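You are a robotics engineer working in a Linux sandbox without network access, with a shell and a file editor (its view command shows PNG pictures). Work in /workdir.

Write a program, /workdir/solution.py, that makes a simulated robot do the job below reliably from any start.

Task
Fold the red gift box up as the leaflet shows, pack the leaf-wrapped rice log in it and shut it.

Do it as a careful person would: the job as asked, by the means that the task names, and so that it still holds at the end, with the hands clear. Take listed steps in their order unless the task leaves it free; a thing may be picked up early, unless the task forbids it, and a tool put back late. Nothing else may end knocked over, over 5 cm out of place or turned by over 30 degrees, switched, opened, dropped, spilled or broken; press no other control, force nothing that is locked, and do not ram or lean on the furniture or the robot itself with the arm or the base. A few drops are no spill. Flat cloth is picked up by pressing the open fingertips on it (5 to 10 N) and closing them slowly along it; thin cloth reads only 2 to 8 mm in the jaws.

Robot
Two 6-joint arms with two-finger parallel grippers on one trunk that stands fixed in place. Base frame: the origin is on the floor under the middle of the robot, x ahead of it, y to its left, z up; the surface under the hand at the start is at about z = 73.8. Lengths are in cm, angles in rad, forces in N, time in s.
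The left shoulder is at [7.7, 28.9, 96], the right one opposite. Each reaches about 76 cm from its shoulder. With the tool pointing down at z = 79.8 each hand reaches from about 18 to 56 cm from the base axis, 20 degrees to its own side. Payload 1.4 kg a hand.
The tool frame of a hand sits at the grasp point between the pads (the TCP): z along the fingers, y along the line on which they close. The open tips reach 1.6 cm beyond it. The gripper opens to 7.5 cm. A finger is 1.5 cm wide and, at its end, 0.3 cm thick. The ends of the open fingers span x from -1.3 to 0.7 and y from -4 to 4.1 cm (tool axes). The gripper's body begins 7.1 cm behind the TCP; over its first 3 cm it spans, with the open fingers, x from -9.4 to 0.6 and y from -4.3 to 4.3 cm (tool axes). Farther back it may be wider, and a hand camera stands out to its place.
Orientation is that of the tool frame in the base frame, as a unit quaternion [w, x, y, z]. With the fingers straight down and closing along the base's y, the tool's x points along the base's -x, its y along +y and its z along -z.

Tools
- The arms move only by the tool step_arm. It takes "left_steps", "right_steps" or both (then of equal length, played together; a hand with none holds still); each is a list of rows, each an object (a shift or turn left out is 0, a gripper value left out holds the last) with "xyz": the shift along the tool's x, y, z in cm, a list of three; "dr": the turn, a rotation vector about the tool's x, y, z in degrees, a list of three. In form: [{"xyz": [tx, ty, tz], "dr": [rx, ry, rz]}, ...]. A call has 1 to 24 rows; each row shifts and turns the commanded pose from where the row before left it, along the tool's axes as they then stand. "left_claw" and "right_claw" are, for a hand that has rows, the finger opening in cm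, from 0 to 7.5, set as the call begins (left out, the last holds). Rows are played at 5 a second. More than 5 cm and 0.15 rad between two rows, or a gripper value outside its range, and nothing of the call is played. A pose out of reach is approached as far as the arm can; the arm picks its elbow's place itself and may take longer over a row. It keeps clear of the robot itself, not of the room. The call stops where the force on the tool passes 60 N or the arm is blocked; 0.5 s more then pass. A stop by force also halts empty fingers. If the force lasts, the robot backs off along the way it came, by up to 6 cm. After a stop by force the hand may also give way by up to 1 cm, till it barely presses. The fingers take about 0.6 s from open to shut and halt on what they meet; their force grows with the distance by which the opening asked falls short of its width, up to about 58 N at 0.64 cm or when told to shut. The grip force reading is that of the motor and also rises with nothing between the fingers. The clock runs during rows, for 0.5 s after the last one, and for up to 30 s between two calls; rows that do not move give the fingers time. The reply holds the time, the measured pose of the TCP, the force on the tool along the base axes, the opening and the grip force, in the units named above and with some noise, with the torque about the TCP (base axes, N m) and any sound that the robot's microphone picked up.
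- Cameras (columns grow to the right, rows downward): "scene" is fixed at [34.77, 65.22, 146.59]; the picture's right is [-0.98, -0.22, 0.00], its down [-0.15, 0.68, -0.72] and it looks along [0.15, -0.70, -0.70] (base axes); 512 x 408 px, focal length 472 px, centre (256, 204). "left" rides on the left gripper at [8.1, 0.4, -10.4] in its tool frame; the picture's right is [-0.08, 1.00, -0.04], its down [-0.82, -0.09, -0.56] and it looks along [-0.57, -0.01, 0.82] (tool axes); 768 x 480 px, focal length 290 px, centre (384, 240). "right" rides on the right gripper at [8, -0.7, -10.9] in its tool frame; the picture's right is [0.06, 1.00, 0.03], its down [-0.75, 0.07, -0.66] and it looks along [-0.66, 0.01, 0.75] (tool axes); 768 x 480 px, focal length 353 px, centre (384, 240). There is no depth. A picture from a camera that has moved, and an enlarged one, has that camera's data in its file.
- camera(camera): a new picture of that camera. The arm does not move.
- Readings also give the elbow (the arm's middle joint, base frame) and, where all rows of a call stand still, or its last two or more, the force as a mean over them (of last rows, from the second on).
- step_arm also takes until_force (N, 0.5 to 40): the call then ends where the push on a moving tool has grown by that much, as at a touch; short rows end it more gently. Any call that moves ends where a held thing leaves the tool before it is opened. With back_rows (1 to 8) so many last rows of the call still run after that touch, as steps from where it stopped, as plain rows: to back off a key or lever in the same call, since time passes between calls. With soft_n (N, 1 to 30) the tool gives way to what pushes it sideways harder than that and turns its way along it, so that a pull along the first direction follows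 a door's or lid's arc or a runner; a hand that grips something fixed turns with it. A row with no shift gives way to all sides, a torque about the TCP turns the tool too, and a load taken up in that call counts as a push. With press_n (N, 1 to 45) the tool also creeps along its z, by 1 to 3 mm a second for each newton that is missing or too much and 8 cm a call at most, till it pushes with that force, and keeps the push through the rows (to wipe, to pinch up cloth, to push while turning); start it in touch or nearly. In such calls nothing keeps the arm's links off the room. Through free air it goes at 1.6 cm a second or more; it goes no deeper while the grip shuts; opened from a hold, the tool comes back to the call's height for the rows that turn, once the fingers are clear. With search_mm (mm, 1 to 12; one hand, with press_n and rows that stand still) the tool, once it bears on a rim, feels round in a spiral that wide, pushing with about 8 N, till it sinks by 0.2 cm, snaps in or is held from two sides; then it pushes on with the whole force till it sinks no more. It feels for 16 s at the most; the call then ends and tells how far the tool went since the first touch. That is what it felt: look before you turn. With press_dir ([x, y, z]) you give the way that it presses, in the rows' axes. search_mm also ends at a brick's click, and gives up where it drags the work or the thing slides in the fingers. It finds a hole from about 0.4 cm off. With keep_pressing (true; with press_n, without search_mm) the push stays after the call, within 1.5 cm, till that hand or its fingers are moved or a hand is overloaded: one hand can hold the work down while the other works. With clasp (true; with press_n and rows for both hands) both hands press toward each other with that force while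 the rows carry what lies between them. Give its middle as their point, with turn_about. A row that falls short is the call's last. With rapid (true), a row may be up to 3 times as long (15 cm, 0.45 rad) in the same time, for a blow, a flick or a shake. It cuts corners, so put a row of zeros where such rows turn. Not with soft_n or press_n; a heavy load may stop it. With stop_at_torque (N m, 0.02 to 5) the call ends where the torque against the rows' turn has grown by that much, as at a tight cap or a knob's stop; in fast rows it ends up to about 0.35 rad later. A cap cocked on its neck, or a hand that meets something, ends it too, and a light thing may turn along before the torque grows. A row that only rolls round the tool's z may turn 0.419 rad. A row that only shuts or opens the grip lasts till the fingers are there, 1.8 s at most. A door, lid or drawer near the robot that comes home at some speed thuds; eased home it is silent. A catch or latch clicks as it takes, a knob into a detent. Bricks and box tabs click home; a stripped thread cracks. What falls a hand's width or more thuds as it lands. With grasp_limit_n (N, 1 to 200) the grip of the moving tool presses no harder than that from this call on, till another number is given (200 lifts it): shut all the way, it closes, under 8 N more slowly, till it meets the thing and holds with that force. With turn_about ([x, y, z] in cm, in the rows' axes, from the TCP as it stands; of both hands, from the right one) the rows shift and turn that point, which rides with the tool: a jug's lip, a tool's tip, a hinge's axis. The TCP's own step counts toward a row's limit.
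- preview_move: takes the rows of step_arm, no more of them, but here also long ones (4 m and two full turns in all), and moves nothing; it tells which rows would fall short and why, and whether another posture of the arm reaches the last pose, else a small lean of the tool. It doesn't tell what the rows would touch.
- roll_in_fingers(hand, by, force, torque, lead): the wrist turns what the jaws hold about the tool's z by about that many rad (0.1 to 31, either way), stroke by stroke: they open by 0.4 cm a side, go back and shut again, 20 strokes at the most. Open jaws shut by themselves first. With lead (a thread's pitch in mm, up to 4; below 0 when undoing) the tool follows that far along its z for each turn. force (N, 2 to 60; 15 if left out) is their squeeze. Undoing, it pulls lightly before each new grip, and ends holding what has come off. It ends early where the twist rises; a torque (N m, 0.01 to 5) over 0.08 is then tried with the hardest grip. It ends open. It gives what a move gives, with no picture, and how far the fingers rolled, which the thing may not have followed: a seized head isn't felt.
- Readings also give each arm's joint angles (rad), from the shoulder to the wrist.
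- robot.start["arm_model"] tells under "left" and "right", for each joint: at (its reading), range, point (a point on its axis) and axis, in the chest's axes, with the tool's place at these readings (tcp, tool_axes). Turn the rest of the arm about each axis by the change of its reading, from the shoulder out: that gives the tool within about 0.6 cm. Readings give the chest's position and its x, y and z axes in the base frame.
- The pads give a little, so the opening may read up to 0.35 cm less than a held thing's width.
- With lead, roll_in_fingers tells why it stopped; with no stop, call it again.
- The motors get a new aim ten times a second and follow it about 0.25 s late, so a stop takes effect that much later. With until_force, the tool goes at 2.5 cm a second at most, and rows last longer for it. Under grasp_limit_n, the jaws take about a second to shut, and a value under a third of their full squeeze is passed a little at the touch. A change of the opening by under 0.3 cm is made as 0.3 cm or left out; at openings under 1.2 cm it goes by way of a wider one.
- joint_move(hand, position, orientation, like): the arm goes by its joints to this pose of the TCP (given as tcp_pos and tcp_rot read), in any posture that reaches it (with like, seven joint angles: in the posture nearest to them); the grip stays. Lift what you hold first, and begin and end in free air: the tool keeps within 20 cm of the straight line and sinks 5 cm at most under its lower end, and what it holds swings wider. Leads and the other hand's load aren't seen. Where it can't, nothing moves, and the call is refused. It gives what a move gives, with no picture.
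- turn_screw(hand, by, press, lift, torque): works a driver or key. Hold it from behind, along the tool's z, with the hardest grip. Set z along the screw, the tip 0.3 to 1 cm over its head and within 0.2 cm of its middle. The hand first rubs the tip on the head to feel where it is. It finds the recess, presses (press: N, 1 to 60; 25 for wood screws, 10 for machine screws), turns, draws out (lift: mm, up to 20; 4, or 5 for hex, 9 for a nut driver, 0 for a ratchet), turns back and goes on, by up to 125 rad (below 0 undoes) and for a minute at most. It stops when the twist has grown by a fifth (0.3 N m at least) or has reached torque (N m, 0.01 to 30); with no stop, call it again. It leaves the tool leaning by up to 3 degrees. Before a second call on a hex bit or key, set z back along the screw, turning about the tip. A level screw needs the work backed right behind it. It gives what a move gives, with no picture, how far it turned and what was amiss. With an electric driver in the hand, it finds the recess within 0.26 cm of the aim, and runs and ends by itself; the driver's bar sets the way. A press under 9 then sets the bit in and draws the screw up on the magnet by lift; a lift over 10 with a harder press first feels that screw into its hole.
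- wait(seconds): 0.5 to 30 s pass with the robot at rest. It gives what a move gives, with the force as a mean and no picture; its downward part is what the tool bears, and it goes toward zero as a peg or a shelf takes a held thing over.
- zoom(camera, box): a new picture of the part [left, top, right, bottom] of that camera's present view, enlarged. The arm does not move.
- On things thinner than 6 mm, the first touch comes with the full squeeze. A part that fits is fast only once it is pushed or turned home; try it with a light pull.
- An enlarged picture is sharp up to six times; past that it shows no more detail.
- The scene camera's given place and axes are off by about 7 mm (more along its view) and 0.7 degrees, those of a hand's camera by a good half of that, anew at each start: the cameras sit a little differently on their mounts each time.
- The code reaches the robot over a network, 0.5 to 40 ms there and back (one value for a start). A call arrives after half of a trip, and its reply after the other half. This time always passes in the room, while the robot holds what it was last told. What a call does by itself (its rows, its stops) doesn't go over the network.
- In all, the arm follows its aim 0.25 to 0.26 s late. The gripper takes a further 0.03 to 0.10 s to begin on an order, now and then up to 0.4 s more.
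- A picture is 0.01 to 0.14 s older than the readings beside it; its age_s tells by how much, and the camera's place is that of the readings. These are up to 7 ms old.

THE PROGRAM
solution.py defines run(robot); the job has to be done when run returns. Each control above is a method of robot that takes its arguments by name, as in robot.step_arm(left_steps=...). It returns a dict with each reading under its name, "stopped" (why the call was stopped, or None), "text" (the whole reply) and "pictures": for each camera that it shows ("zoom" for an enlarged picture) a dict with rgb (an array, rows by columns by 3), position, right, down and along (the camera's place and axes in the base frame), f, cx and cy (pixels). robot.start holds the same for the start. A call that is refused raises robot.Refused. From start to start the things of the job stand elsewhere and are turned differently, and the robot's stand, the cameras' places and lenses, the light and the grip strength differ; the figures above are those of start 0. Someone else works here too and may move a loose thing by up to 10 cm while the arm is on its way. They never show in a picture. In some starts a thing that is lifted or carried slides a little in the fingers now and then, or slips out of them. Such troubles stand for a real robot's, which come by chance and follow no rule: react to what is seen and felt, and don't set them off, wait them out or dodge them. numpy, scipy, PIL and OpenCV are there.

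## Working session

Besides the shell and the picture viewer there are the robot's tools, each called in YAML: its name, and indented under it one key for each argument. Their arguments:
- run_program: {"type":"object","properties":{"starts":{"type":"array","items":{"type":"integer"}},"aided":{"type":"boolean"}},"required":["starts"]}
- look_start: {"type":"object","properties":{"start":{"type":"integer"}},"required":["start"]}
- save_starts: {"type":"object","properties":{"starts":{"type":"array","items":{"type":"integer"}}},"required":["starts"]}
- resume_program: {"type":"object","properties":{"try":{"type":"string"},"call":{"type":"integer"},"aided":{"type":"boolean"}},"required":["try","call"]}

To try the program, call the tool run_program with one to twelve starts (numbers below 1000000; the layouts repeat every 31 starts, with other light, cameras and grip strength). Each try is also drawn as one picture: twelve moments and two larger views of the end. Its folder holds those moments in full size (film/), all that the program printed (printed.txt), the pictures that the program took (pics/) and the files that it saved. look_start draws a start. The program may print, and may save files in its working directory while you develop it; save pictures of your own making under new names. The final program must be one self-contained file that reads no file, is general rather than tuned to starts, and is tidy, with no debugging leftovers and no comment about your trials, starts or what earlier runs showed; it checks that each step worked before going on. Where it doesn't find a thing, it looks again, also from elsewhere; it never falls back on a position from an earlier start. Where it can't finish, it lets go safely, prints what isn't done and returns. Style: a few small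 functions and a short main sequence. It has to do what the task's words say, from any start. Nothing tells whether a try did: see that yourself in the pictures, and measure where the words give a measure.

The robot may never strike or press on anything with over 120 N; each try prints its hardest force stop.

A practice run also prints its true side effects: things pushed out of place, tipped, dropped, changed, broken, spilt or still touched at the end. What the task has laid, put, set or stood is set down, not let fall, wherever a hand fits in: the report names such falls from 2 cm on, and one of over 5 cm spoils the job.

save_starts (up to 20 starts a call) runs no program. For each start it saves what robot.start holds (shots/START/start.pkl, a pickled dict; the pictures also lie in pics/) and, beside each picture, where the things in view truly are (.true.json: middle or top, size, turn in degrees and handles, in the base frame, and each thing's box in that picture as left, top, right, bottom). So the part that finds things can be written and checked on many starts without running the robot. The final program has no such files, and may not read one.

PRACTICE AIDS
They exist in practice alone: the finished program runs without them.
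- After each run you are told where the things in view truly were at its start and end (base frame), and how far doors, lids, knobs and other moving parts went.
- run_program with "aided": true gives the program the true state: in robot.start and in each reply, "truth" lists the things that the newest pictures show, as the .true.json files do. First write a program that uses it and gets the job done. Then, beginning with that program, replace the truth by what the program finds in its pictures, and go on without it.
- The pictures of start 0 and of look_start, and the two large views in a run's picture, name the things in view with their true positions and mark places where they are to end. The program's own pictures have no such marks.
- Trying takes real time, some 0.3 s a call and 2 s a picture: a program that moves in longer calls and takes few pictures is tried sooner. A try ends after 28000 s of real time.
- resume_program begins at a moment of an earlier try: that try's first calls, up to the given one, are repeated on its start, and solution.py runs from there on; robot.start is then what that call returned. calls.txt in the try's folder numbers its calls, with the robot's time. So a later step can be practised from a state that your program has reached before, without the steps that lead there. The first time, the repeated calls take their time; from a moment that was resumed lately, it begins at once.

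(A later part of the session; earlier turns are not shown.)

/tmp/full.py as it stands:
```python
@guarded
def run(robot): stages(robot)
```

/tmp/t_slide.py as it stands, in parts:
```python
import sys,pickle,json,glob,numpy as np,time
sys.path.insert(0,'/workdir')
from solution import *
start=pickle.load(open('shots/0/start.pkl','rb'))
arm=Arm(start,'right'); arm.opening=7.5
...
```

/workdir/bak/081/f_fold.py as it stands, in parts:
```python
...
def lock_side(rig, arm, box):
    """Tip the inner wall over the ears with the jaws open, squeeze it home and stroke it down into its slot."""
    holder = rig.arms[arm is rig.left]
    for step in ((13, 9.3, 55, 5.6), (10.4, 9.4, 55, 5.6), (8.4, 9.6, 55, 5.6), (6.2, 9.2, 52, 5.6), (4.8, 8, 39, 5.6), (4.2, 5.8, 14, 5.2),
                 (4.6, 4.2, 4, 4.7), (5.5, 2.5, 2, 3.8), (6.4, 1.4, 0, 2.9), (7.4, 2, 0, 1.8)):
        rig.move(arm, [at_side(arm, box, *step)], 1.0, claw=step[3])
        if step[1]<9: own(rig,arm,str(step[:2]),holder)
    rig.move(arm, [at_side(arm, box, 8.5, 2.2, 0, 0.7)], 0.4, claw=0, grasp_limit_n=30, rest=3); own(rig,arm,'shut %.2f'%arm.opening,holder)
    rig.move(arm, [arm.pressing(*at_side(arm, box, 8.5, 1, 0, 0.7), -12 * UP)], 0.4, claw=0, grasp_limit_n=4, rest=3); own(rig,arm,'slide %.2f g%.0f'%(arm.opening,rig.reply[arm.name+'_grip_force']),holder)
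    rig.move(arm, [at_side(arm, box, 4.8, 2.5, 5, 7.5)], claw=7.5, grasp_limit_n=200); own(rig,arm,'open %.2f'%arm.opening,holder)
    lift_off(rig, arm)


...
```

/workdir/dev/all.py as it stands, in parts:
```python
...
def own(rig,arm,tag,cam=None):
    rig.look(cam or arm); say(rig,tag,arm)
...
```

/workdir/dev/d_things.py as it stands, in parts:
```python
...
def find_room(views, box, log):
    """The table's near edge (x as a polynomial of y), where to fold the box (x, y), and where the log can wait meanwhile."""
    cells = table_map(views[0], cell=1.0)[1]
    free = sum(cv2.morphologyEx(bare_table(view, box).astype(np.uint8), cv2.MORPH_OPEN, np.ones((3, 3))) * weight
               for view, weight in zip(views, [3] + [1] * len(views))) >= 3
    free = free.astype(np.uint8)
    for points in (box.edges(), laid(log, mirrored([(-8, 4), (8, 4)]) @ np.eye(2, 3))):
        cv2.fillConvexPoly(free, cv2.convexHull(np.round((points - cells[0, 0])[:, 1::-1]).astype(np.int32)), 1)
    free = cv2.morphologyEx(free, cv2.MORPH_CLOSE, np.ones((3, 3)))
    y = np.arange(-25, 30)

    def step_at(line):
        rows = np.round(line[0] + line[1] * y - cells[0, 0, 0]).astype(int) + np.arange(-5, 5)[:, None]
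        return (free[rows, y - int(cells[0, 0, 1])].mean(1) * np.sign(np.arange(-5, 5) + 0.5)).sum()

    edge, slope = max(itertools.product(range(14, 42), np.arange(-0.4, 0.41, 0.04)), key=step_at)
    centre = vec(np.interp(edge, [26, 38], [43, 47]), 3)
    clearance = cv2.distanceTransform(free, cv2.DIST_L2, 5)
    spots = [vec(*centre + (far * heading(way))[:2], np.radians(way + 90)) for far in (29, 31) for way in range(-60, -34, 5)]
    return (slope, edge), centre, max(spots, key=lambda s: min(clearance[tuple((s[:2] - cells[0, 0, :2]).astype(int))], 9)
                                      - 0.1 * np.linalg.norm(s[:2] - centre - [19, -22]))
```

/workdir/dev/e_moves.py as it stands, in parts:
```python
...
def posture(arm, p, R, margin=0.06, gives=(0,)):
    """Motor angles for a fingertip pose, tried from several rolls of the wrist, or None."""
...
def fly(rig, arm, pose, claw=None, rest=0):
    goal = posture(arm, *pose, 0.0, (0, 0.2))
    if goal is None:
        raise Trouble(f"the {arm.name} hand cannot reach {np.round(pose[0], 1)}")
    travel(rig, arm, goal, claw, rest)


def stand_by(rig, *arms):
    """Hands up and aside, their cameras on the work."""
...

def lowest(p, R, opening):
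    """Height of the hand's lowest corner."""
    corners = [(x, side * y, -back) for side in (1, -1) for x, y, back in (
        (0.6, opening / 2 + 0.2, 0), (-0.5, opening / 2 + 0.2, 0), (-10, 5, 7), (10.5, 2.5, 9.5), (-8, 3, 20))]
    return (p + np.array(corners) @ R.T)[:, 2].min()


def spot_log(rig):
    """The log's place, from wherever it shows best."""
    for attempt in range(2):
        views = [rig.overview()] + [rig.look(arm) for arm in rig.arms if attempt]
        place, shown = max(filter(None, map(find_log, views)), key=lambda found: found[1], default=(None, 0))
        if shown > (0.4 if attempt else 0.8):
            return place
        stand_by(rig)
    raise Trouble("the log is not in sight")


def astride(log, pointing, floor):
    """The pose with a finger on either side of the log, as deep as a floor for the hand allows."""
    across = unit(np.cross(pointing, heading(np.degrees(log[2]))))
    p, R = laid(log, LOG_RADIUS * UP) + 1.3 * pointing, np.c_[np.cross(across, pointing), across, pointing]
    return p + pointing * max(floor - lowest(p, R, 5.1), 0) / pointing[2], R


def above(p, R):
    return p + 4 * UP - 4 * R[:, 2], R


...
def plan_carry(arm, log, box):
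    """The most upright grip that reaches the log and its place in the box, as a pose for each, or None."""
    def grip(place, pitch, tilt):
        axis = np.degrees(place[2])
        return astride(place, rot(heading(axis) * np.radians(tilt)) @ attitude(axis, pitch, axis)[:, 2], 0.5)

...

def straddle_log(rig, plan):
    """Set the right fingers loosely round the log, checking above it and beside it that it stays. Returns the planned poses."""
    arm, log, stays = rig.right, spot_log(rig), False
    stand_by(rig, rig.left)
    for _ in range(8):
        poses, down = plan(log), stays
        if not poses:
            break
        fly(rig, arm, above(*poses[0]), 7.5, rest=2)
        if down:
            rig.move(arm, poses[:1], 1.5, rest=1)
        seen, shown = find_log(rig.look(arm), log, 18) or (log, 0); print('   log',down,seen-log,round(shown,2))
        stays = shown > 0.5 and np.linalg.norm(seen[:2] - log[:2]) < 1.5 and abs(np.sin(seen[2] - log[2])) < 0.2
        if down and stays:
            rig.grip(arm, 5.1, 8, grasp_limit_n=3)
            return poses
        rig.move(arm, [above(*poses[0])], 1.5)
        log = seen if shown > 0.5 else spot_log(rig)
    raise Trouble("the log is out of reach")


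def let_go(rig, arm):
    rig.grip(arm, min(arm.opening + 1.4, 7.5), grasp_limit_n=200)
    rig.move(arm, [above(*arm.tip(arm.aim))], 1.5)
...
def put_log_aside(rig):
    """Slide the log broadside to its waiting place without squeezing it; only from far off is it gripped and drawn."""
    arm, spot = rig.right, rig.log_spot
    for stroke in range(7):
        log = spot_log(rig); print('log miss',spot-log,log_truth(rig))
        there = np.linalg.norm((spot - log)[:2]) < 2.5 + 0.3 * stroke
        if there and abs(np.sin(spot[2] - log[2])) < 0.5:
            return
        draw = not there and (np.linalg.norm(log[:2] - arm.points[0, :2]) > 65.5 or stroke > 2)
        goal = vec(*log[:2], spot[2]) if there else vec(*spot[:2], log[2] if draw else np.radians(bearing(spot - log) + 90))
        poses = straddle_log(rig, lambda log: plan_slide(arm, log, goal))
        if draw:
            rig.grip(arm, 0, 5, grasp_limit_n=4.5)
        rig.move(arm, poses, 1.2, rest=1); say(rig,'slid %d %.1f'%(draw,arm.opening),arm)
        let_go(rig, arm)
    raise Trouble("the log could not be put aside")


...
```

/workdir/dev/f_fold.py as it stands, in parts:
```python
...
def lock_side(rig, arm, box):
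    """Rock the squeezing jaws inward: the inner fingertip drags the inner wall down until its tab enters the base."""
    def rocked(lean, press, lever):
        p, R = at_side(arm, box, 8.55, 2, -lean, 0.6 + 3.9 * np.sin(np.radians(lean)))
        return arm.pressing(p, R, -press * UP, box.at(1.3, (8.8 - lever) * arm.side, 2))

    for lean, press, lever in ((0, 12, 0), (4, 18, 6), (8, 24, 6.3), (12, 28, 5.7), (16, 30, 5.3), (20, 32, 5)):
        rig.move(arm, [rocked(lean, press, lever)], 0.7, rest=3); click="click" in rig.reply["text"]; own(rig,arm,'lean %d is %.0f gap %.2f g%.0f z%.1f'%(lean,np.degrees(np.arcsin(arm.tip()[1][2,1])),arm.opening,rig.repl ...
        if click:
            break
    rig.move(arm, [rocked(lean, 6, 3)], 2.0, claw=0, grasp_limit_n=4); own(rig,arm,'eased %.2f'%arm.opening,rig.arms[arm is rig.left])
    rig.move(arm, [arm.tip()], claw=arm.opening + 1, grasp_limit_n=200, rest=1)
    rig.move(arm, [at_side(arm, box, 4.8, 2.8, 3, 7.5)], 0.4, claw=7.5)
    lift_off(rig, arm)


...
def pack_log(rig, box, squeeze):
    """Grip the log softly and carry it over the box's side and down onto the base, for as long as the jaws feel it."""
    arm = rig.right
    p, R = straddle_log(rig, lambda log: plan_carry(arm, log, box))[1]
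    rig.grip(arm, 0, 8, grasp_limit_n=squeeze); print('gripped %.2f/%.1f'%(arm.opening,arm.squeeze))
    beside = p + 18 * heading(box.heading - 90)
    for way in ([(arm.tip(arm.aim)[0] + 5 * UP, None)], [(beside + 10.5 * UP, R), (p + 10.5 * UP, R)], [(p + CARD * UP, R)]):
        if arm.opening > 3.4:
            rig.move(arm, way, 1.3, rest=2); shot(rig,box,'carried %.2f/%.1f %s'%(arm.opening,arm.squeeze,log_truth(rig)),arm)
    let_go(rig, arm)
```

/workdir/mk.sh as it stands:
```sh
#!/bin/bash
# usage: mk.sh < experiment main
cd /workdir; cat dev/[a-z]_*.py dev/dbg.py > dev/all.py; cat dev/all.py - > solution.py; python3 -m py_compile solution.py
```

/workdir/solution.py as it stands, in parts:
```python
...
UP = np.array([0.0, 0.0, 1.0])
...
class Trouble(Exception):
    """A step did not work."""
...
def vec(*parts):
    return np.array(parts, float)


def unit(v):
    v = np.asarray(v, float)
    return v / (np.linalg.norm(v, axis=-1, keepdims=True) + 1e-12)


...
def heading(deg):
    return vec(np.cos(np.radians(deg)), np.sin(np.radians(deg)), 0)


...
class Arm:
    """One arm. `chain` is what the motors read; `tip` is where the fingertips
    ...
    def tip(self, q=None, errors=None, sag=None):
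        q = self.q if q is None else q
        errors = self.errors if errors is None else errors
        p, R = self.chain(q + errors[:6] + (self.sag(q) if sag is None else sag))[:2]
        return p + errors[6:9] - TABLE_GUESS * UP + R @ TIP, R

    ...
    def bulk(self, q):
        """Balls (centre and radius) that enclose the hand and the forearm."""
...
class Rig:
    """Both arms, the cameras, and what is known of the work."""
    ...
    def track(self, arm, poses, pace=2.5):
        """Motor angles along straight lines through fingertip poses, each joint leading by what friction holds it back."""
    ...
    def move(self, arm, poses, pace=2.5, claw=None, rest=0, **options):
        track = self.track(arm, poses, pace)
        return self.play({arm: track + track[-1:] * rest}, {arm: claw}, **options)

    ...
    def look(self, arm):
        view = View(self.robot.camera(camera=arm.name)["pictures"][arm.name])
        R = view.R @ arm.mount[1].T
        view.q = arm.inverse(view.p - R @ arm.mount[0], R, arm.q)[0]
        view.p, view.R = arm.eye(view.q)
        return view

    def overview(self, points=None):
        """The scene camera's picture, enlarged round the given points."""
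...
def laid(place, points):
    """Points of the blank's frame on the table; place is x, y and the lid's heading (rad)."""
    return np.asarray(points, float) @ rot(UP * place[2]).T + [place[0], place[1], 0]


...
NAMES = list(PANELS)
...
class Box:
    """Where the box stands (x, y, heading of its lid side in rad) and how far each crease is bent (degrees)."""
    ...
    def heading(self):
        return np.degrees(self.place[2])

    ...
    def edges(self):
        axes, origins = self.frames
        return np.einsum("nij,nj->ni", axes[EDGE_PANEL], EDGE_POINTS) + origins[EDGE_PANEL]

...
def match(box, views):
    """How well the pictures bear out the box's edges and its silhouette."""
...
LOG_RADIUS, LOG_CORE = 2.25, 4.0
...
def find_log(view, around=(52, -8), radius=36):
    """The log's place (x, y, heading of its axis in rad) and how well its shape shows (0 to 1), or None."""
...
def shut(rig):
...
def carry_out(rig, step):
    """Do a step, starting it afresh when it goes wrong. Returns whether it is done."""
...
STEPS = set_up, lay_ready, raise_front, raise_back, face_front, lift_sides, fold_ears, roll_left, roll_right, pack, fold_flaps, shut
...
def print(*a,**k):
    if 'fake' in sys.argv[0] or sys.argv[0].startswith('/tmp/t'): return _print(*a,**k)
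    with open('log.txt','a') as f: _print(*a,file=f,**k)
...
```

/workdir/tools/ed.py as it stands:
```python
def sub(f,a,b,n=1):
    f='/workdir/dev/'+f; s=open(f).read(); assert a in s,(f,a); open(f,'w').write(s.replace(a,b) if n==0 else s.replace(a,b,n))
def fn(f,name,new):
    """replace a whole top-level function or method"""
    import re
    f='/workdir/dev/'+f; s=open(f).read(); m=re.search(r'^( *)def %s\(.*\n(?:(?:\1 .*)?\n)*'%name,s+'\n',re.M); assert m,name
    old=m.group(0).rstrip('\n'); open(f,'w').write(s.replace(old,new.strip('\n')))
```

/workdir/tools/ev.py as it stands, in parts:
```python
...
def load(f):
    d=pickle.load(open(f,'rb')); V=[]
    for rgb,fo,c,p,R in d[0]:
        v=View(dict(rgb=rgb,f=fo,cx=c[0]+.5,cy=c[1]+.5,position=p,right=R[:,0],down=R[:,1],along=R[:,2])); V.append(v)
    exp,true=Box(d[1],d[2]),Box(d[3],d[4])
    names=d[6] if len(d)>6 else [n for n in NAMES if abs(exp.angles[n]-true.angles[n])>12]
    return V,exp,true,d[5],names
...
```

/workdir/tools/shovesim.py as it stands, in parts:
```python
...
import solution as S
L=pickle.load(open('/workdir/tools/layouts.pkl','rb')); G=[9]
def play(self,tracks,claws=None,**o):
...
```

View /tmp/m1.png

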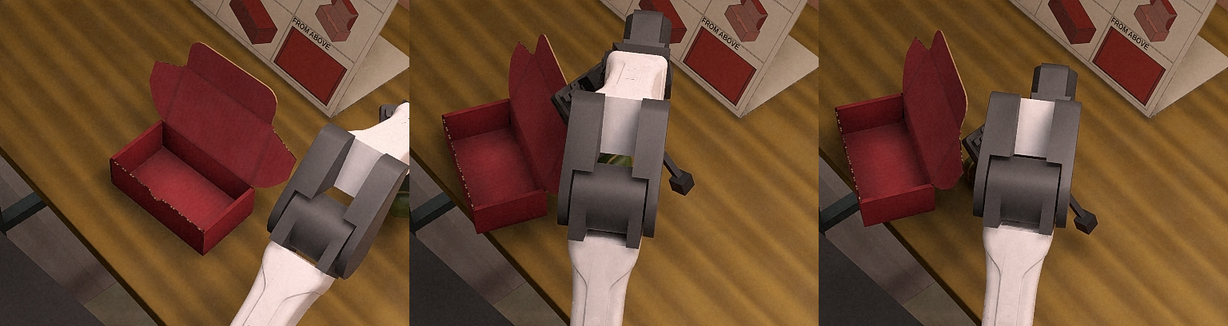

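View /tmp/m2.png

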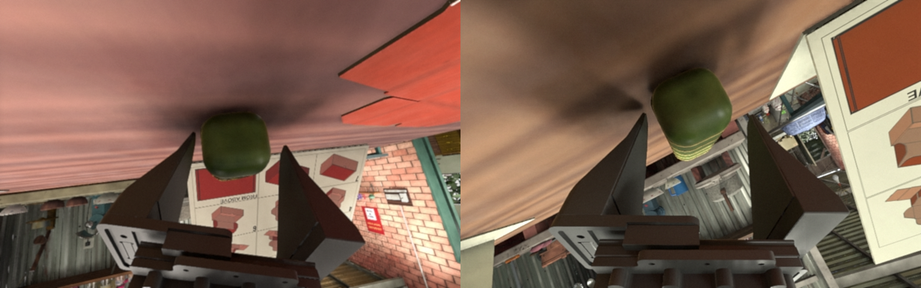

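```bash
cd /workdir && cat > /tmp/edit.py <<'EOF'
import sys,re; sys.path.insert(0,'/workdir/tools')
from ed import *
fn('e_moves.py','straddle_log','''
def straddle_log(rig, plan):
    """Set the right fingers loosely round the log, checking above it and beside it that it stays. Returns the planned poses."""
    def sighted(*views):
        return [found[0] for found in (find_log(view, log, 18) for view in views) if found and found[1] > 0.7]

    arm, log, down = rig.right, spot_log(rig), False
    stand_by(rig, rig.left)
    for _ in range(8):
        poses = plan(log)
        if not poses:
            break
        fly(rig, arm, above(*poses[0]), 7.5, rest=2)
        if down:
            rig.move(arm, poses[:1], 1.5, rest=1)
            if all(np.linalg.norm((seen - log)[:2]) < 3 for seen in sighted(rig.look(arm), rig.overview())):
                rig.grip(arm, 5.1, 8, grasp_limit_n=3)
                return poses
            rig.move(arm, [above(*poses[0])], 1.5, rest=1); print('   log MOVED')
        before, log = log, (sighted(rig.look(arm)) or [spot_log(rig)])[0]; print('   log',log-before)
        down = np.linalg.norm((log - before)[:2]) < 2
    raise Trouble("the log is out of reach")
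''')
f='/workdir/dev/e_moves.py'; s=open(f).read()
a=s.index('def lowest('); b=s.index('def spot_log('); print(s.count('lowest('))
open(f,'w').write(s[:a]+s[b:])
fn('e_moves.py','astride','''
def astride(log, pointing, floor):
    """The pose with a finger on either side of the log, as deep as the hand's body and a floor for the fingertips allow."""
    across = unit(np.cross(pointing, heading(np.degrees(log[2]))))
    p, R = laid(log, LOG_RADIUS * UP) + 1.3 * pointing, np.c_[np.cross(across, pointing), across, pointing]
    corners = (0.6, 2.75, 0, floor), (-0.5, 2.75, 0, floor), (-10, 5, -7, 0.5), (10.5, 2.5, -9.5, 0.5), (-8, 3, -20, 0.5)
    low = max(least - p[2] - R[2] @ [x, side * y, z] for x, y, z, least in corners for side in (1, -1))
    return p + pointing * max(low, 0) / pointing[2], R
''')
sub('f_fold.py','beside = p + 18 * heading','beside = p + 24 * heading')
EOF
python3 /tmp/edit.py; grep -n "lowest" dev/[a-z]_*.py; ./mk.sh < /tmp/full.py; python3 /tmp/t_slide.py | head -31 | grep -v "ok.*ok" ; python3 /tmp/t_slide.py | grep -c Trouble
cat > /tmp/t_carry.py <<'EOF'
import sys,pickle,numpy as np,itertools
sys.path.insert(0,'/workdir')
from solution import *
start=pickle.load(open('shots/0/start.pkl','rb'))
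arm=Arm(start,'right'); arm.opening=4.4
rig=Rig.__new__(Rig); res=[]
for (bx,lx),ly,a,by,lid in itertools.product(((41,60),(42,64),(45,67.5),(43,56)),(-16,-22),(10,40,70),(1,5),(-25,)):
    box=Box(vec(bx,by,0),{**dict.fromkeys(NAMES,90.0),'base':0,'lid':lid,'tuck':10,'left wing':0,'right wing':0})
    P=plan_carry(arm,vec(lx,ly,np.radians(a)),box)
    if not P: print('none',lx,ly,a); continue
    (p0,R0),(p,R)=P; arm.q=arm.aim=posture(arm,p0,R0); row=[]
    for far in (18,24):
        try: T=rig.track(arm,[(p0+5*UP,R0),(p+far*heading(-90)+10.5*UP,R),(p+12*heading(-90)+10.5*UP,R)],1.3)
        except Trouble as e: row+=[-9,-9,-9]; continue
        E=box.edges(); ax=R0.T@heading(a); g=[]
        for q in T:
            t,Rt=arm.tip(q); B=arm.bulk(q); L=np.array([np.r_[t-1.3*Rt[:,2]+u*Rt@ax,2.6] for u in(-4,0,4)])
            g.append([(cdist(X[:,:3],E).min(1)-X[:,3]).min() for X in (B,L)]+[(np.maximum(B[:,1]+29,B[:,2]-9)-B[:,3]).min()])
        row+=list(np.min(g,0))
    res.append(row)
print(np.min(res,0),np.median(res,0))
EOF
python3 /tmp/t_carry.py
```

```text
2
0
[ 0.09 -2.07 -4.09  1.06  0.86 -4.09] [ 3.59 -0.24  0.5   3.68  4.03  0.47]
```

```bash
cd /workdir && cat > /tmp/edit.py <<'EOF'
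import sys,re; sys.path.insert(0,'/workdir/tools')
from ed import *
sub('d_things.py','np.radians(way + 90)) for far','np.radians(way + 80)) for far')
sub('e_moves.py','abs(np.sin(spot[2] - log[2])) < 0.5','abs(np.sin(spot[2] - log[2])) < 0.4')
sub('f_fold.py','''rest=3); click="click" in rig.reply["text"]; own(''','''rest=3); own(''')
sub('f_fold.py','        if click:\n','        if "click" in rig.reply["text"]:\n')
EOF
python3 /tmp/edit.py; grep -n "sightings\|\.pred" dev/[a-z]_*.py | cut -c1-170; grep -n "print(\|say(\|tell" dev/[a-c]_*.py | cut -c1-150; grep -n "def calibrate" -A42 dev/b_flat.py
```

```text
dev/a_core.py:104:        self.sightings = []
dev/b_flat.py:143:    """Joint offsets, the arm's stand and the camera's seat, from all its sightings of the blank."""
dev/b_flat.py:146:        for view, sag, (points, pixels, normals), tips in arm.sightings:
dev/b_flat.py:153:    for view, *_ in arm.sightings:
dev/b_flat.py:200:            arm.sightings, miss = [], np.inf
dev/b_flat.py:206:                    arm.sightings.append((view, arm.sag(view.q), edges, find_fingertips(arm, view)))
dev/b_flat.py:210:            if len(arm.sightings) > 3 and miss < 1.2 and np.linalg.norm(laid(place, (20, 0, 0)) - laid(before, (20, 0, 0))) < 0.4:
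dev/b_flat.py:218:    for view in [rig.scene] + [sighting[0] for arm in rig.arms for sighting in arm.sightings]:
dev/e_moves.py:219:    rig.pred=middles[i,j]-BALANCE*facings[i,j],np.degrees(np.angle(facings[i,j])),contact[i,0]+BALANCE,inward[i,0]
dev/e_moves.py:254:        box = fit_box(Box(search_blank(*views)[0]), views, [], (12, 6, 3)); say(rig,'shoved '+pl(box)+' pred %.0f,%.0f %.0f'%(rig.pred[0].real,rig.pred
dev/h_steps.py:39:    rig.edge, rig.centre, rig.log_spot = find_room([rig.overview()] + [s[0] for arm in rig.arms for s in arm.sightings], box, spot_log(rig))
dev/h_steps.py:44:    for arm in rig.arms: arm.sightings=[]
dev/h_steps.py:52:    for arm in rig.arms: arm.sightings=[]
dev/a_core.py:252:            print(f"The {arm.name} arm's aim stays uncertain: {refusal}")
193:def calibrate(rig):
194-    """Use the flat blank as a target to learn where the cameras and fingertips truly are. Returns its place."""
195-    park(rig, *rig.arms)
196-    place, view = spot_blank(rig)
197-    rig.scene.p, rig.scene.R = sight(view, place, (6, 4, 3))[0]
198-    for arm in rig.arms:
199-        for _ in range(3):
200-            arm.sightings, miss = [], np.inf
201-            for q in viewpoints(rig, arm, place, 7):
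202-                rig.play({arm: arm.swing(arm.aim, q) + [q] * 3}, {arm: 7.5})
203-                view = rig.look(arm)
204-                edges = sight(view, place, (50, 35, 25, 16, 10, 6, 4, 3))[1]
205-                if len(edges[0]) > 60:
206-                    arm.sightings.append((view, arm.sag(view.q), edges, find_fingertips(arm, view)))
207-                    miss = solve_errors(arm)
208-            park(rig, arm)
209-            before, place = place, spot_blank(rig)[0]
210-            if len(arm.sightings) > 3 and miss < 1.2 and np.linalg.norm(laid(place, (20, 0, 0)) - laid(before, (20, 0, 0))) < 0.4:
211-                break
212-            arm.errors = np.zeros(15)
213-        else:
214-            raise Trouble(f"the {arm.name} hand could not be calibrated")
215-    shift = (rig.left.errors[6:9] + rig.right.errors[6:9]) * [0.5, 0.5, 0]
216-    for arm in rig.arms:
217-        arm.errors[6:9] -= shift
218-    for view in [rig.scene] + [sighting[0] for arm in rig.arms for sighting in arm.sightings]:
219-        view.p = view.p - shift
220-    return place - shift
```

```bash
cd /workdir && cat > tools/final.py <<'EOF'
"""build the tidy solution.py from dev/ (debug statements stripped): python3 tools/final.py [out]"""
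import glob,re,sys
out=[]
for f in sorted(glob.glob('/workdir/dev/[a-z]_*.py')):
    for l in open(f).read().rstrip('\n').split('\n'):
        if re.match(r"\s*(say\(|shot\(|own\(|def tell|rig\.pred=|print\('|for arm in rig.arms: arm.sightings=|if [^:]*: (print|shot)\()",l): continue
        out.append(re.sub(r"; (say|shot|own|tell|where|print)\(.*$","",l))
    out.append('')
text=open('/workdir/dev/head.txt').read()+'\n'.join(out)+'\n'+open('/workdir/dev/main.txt').read()
open(sys.argv[1] if len(sys.argv)>1 else '/workdir/solution.py','w').write(text)
compile(text,'solution','exec')
for i,l in enumerate(text.split('\n')):
    if re.search(r"\b(say|shot|own|tell|log_truth|pl)\(|print\(|'.*'",l) and '"""' not in l or ';' in l and '"""' not in l or len(l)>132: print(i+1,len(l),l[:150])
EOF
cat > dev/head.txt <<'EOF'
"""Fold the gift box from its flat blank, pack the rice log in it and shut it.

The flat blank serves as a target to calibrate both hands. After each fold a hinged model of the box is
fitted to the pictures, and the fold is repeated until it holds. Lengths are in cm, with z = 0 on the
table top. A place is (x, y, heading in rad); bends and leans are in degrees.
"""
EOF
cat > dev/main.txt <<'EOF'

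def run(robot):
    rig = Rig(robot)
    for number, step in enumerate(STEPS):
        if not carry_out(rig, step):
            print("Not done:", ", ".join(left.__name__.replace("_", " ") for left in STEPS[number:]))
            return
    print("The box is folded, packed and shut.")
EOF
python3 tools/final.py /tmp/final.py; wc -l /tmp/final.py; python3 -m pyflakes /tmp/final.py 2>&1 | head; ./mk.sh < /tmp/full.py; mkdir -p bak/108; cp dev/*.py bak/108
```

```text
5 77 table top. A place is (x, y, heading in rad); bends and leans are in degrees.
258 73             print(f"The {arm.name} arm's aim stays uncertain: {refusal}")
690 144         boxes = (box.changed(0, zip(chain, np.diff(np.r_[0, slopes, 0]))) for slopes in itertools.product(turns, repeat=max(len(chain) - 1, 1)))
691 136         return best([box] + [other for other in boxes if all(RANGES[name][0] < other.angles[name] < RANGES[name][1] for name in chain)])
1008 135         safe = (abs(out) + 14 * away ** 1.5 < 56.5) & (finger.real > 28) & (abs(finger.real - np.polyval(rig.edge, finger.imag)) > 3.5)
1044 139     rig.move(arm, [(way[0], turns[0])] + [arm.pressing(p, R, 4 * d - 5 * UP) for p, R, d in zip(way, turns, along * (way != way[0]))], 1.2)
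1268 134     way = [(edge + 1.2, 0.1), (edge - 1.8, 0), (edge - 2, 2.5), (18, 5), (16.3, 7.2), (14.4, 8.5), (12.4, 9.3), (10, 9.4), (7.8, 9.3)]
1277 137                  (5.3, 7.0, 39, 5.6), (4.2, 5.8, 14, 5.2), (4.6, 4.2, 4, 4.7), (5.5, 2.5, 2, 3.8), (6.4, 1.6, 0, 2.9), (7.5, 2, 0, 1.8)]:
1376 142     for step in [(12, -1.5, 5.2), (11.6, 1.5, 5.2), (10.4, 3, 5.2), (8.3, 3.6, 5.2), (5.9, 3.1, 4.4), (5.9, 1.8, 2.3), (5.9, gap - 0.1, gap)]:
1418 134     steps = [straddle(*step) for step in (*np.linspace(first, (np.clip(first[0] + 6, 32, 50), bend - 10), 5), (54, bend), (68, bend))]
1466 140     rig.edge, rig.centre, rig.log_spot = find_room([rig.overview()] + [s[0] for arm in rig.arms for s in arm.sightings], box, spot_log(rig))
1665 59             print(f"Trouble in {step.__name__}: {trouble}")
1677 101             print("Not done:", ", ".join(left.__name__.replace("_", " ") for left in STEPS[number:]))
1679 48     print("The box is folded, packed and shut.")
1679 /tmp/final.py
python3.13: No module named pyflakes
```

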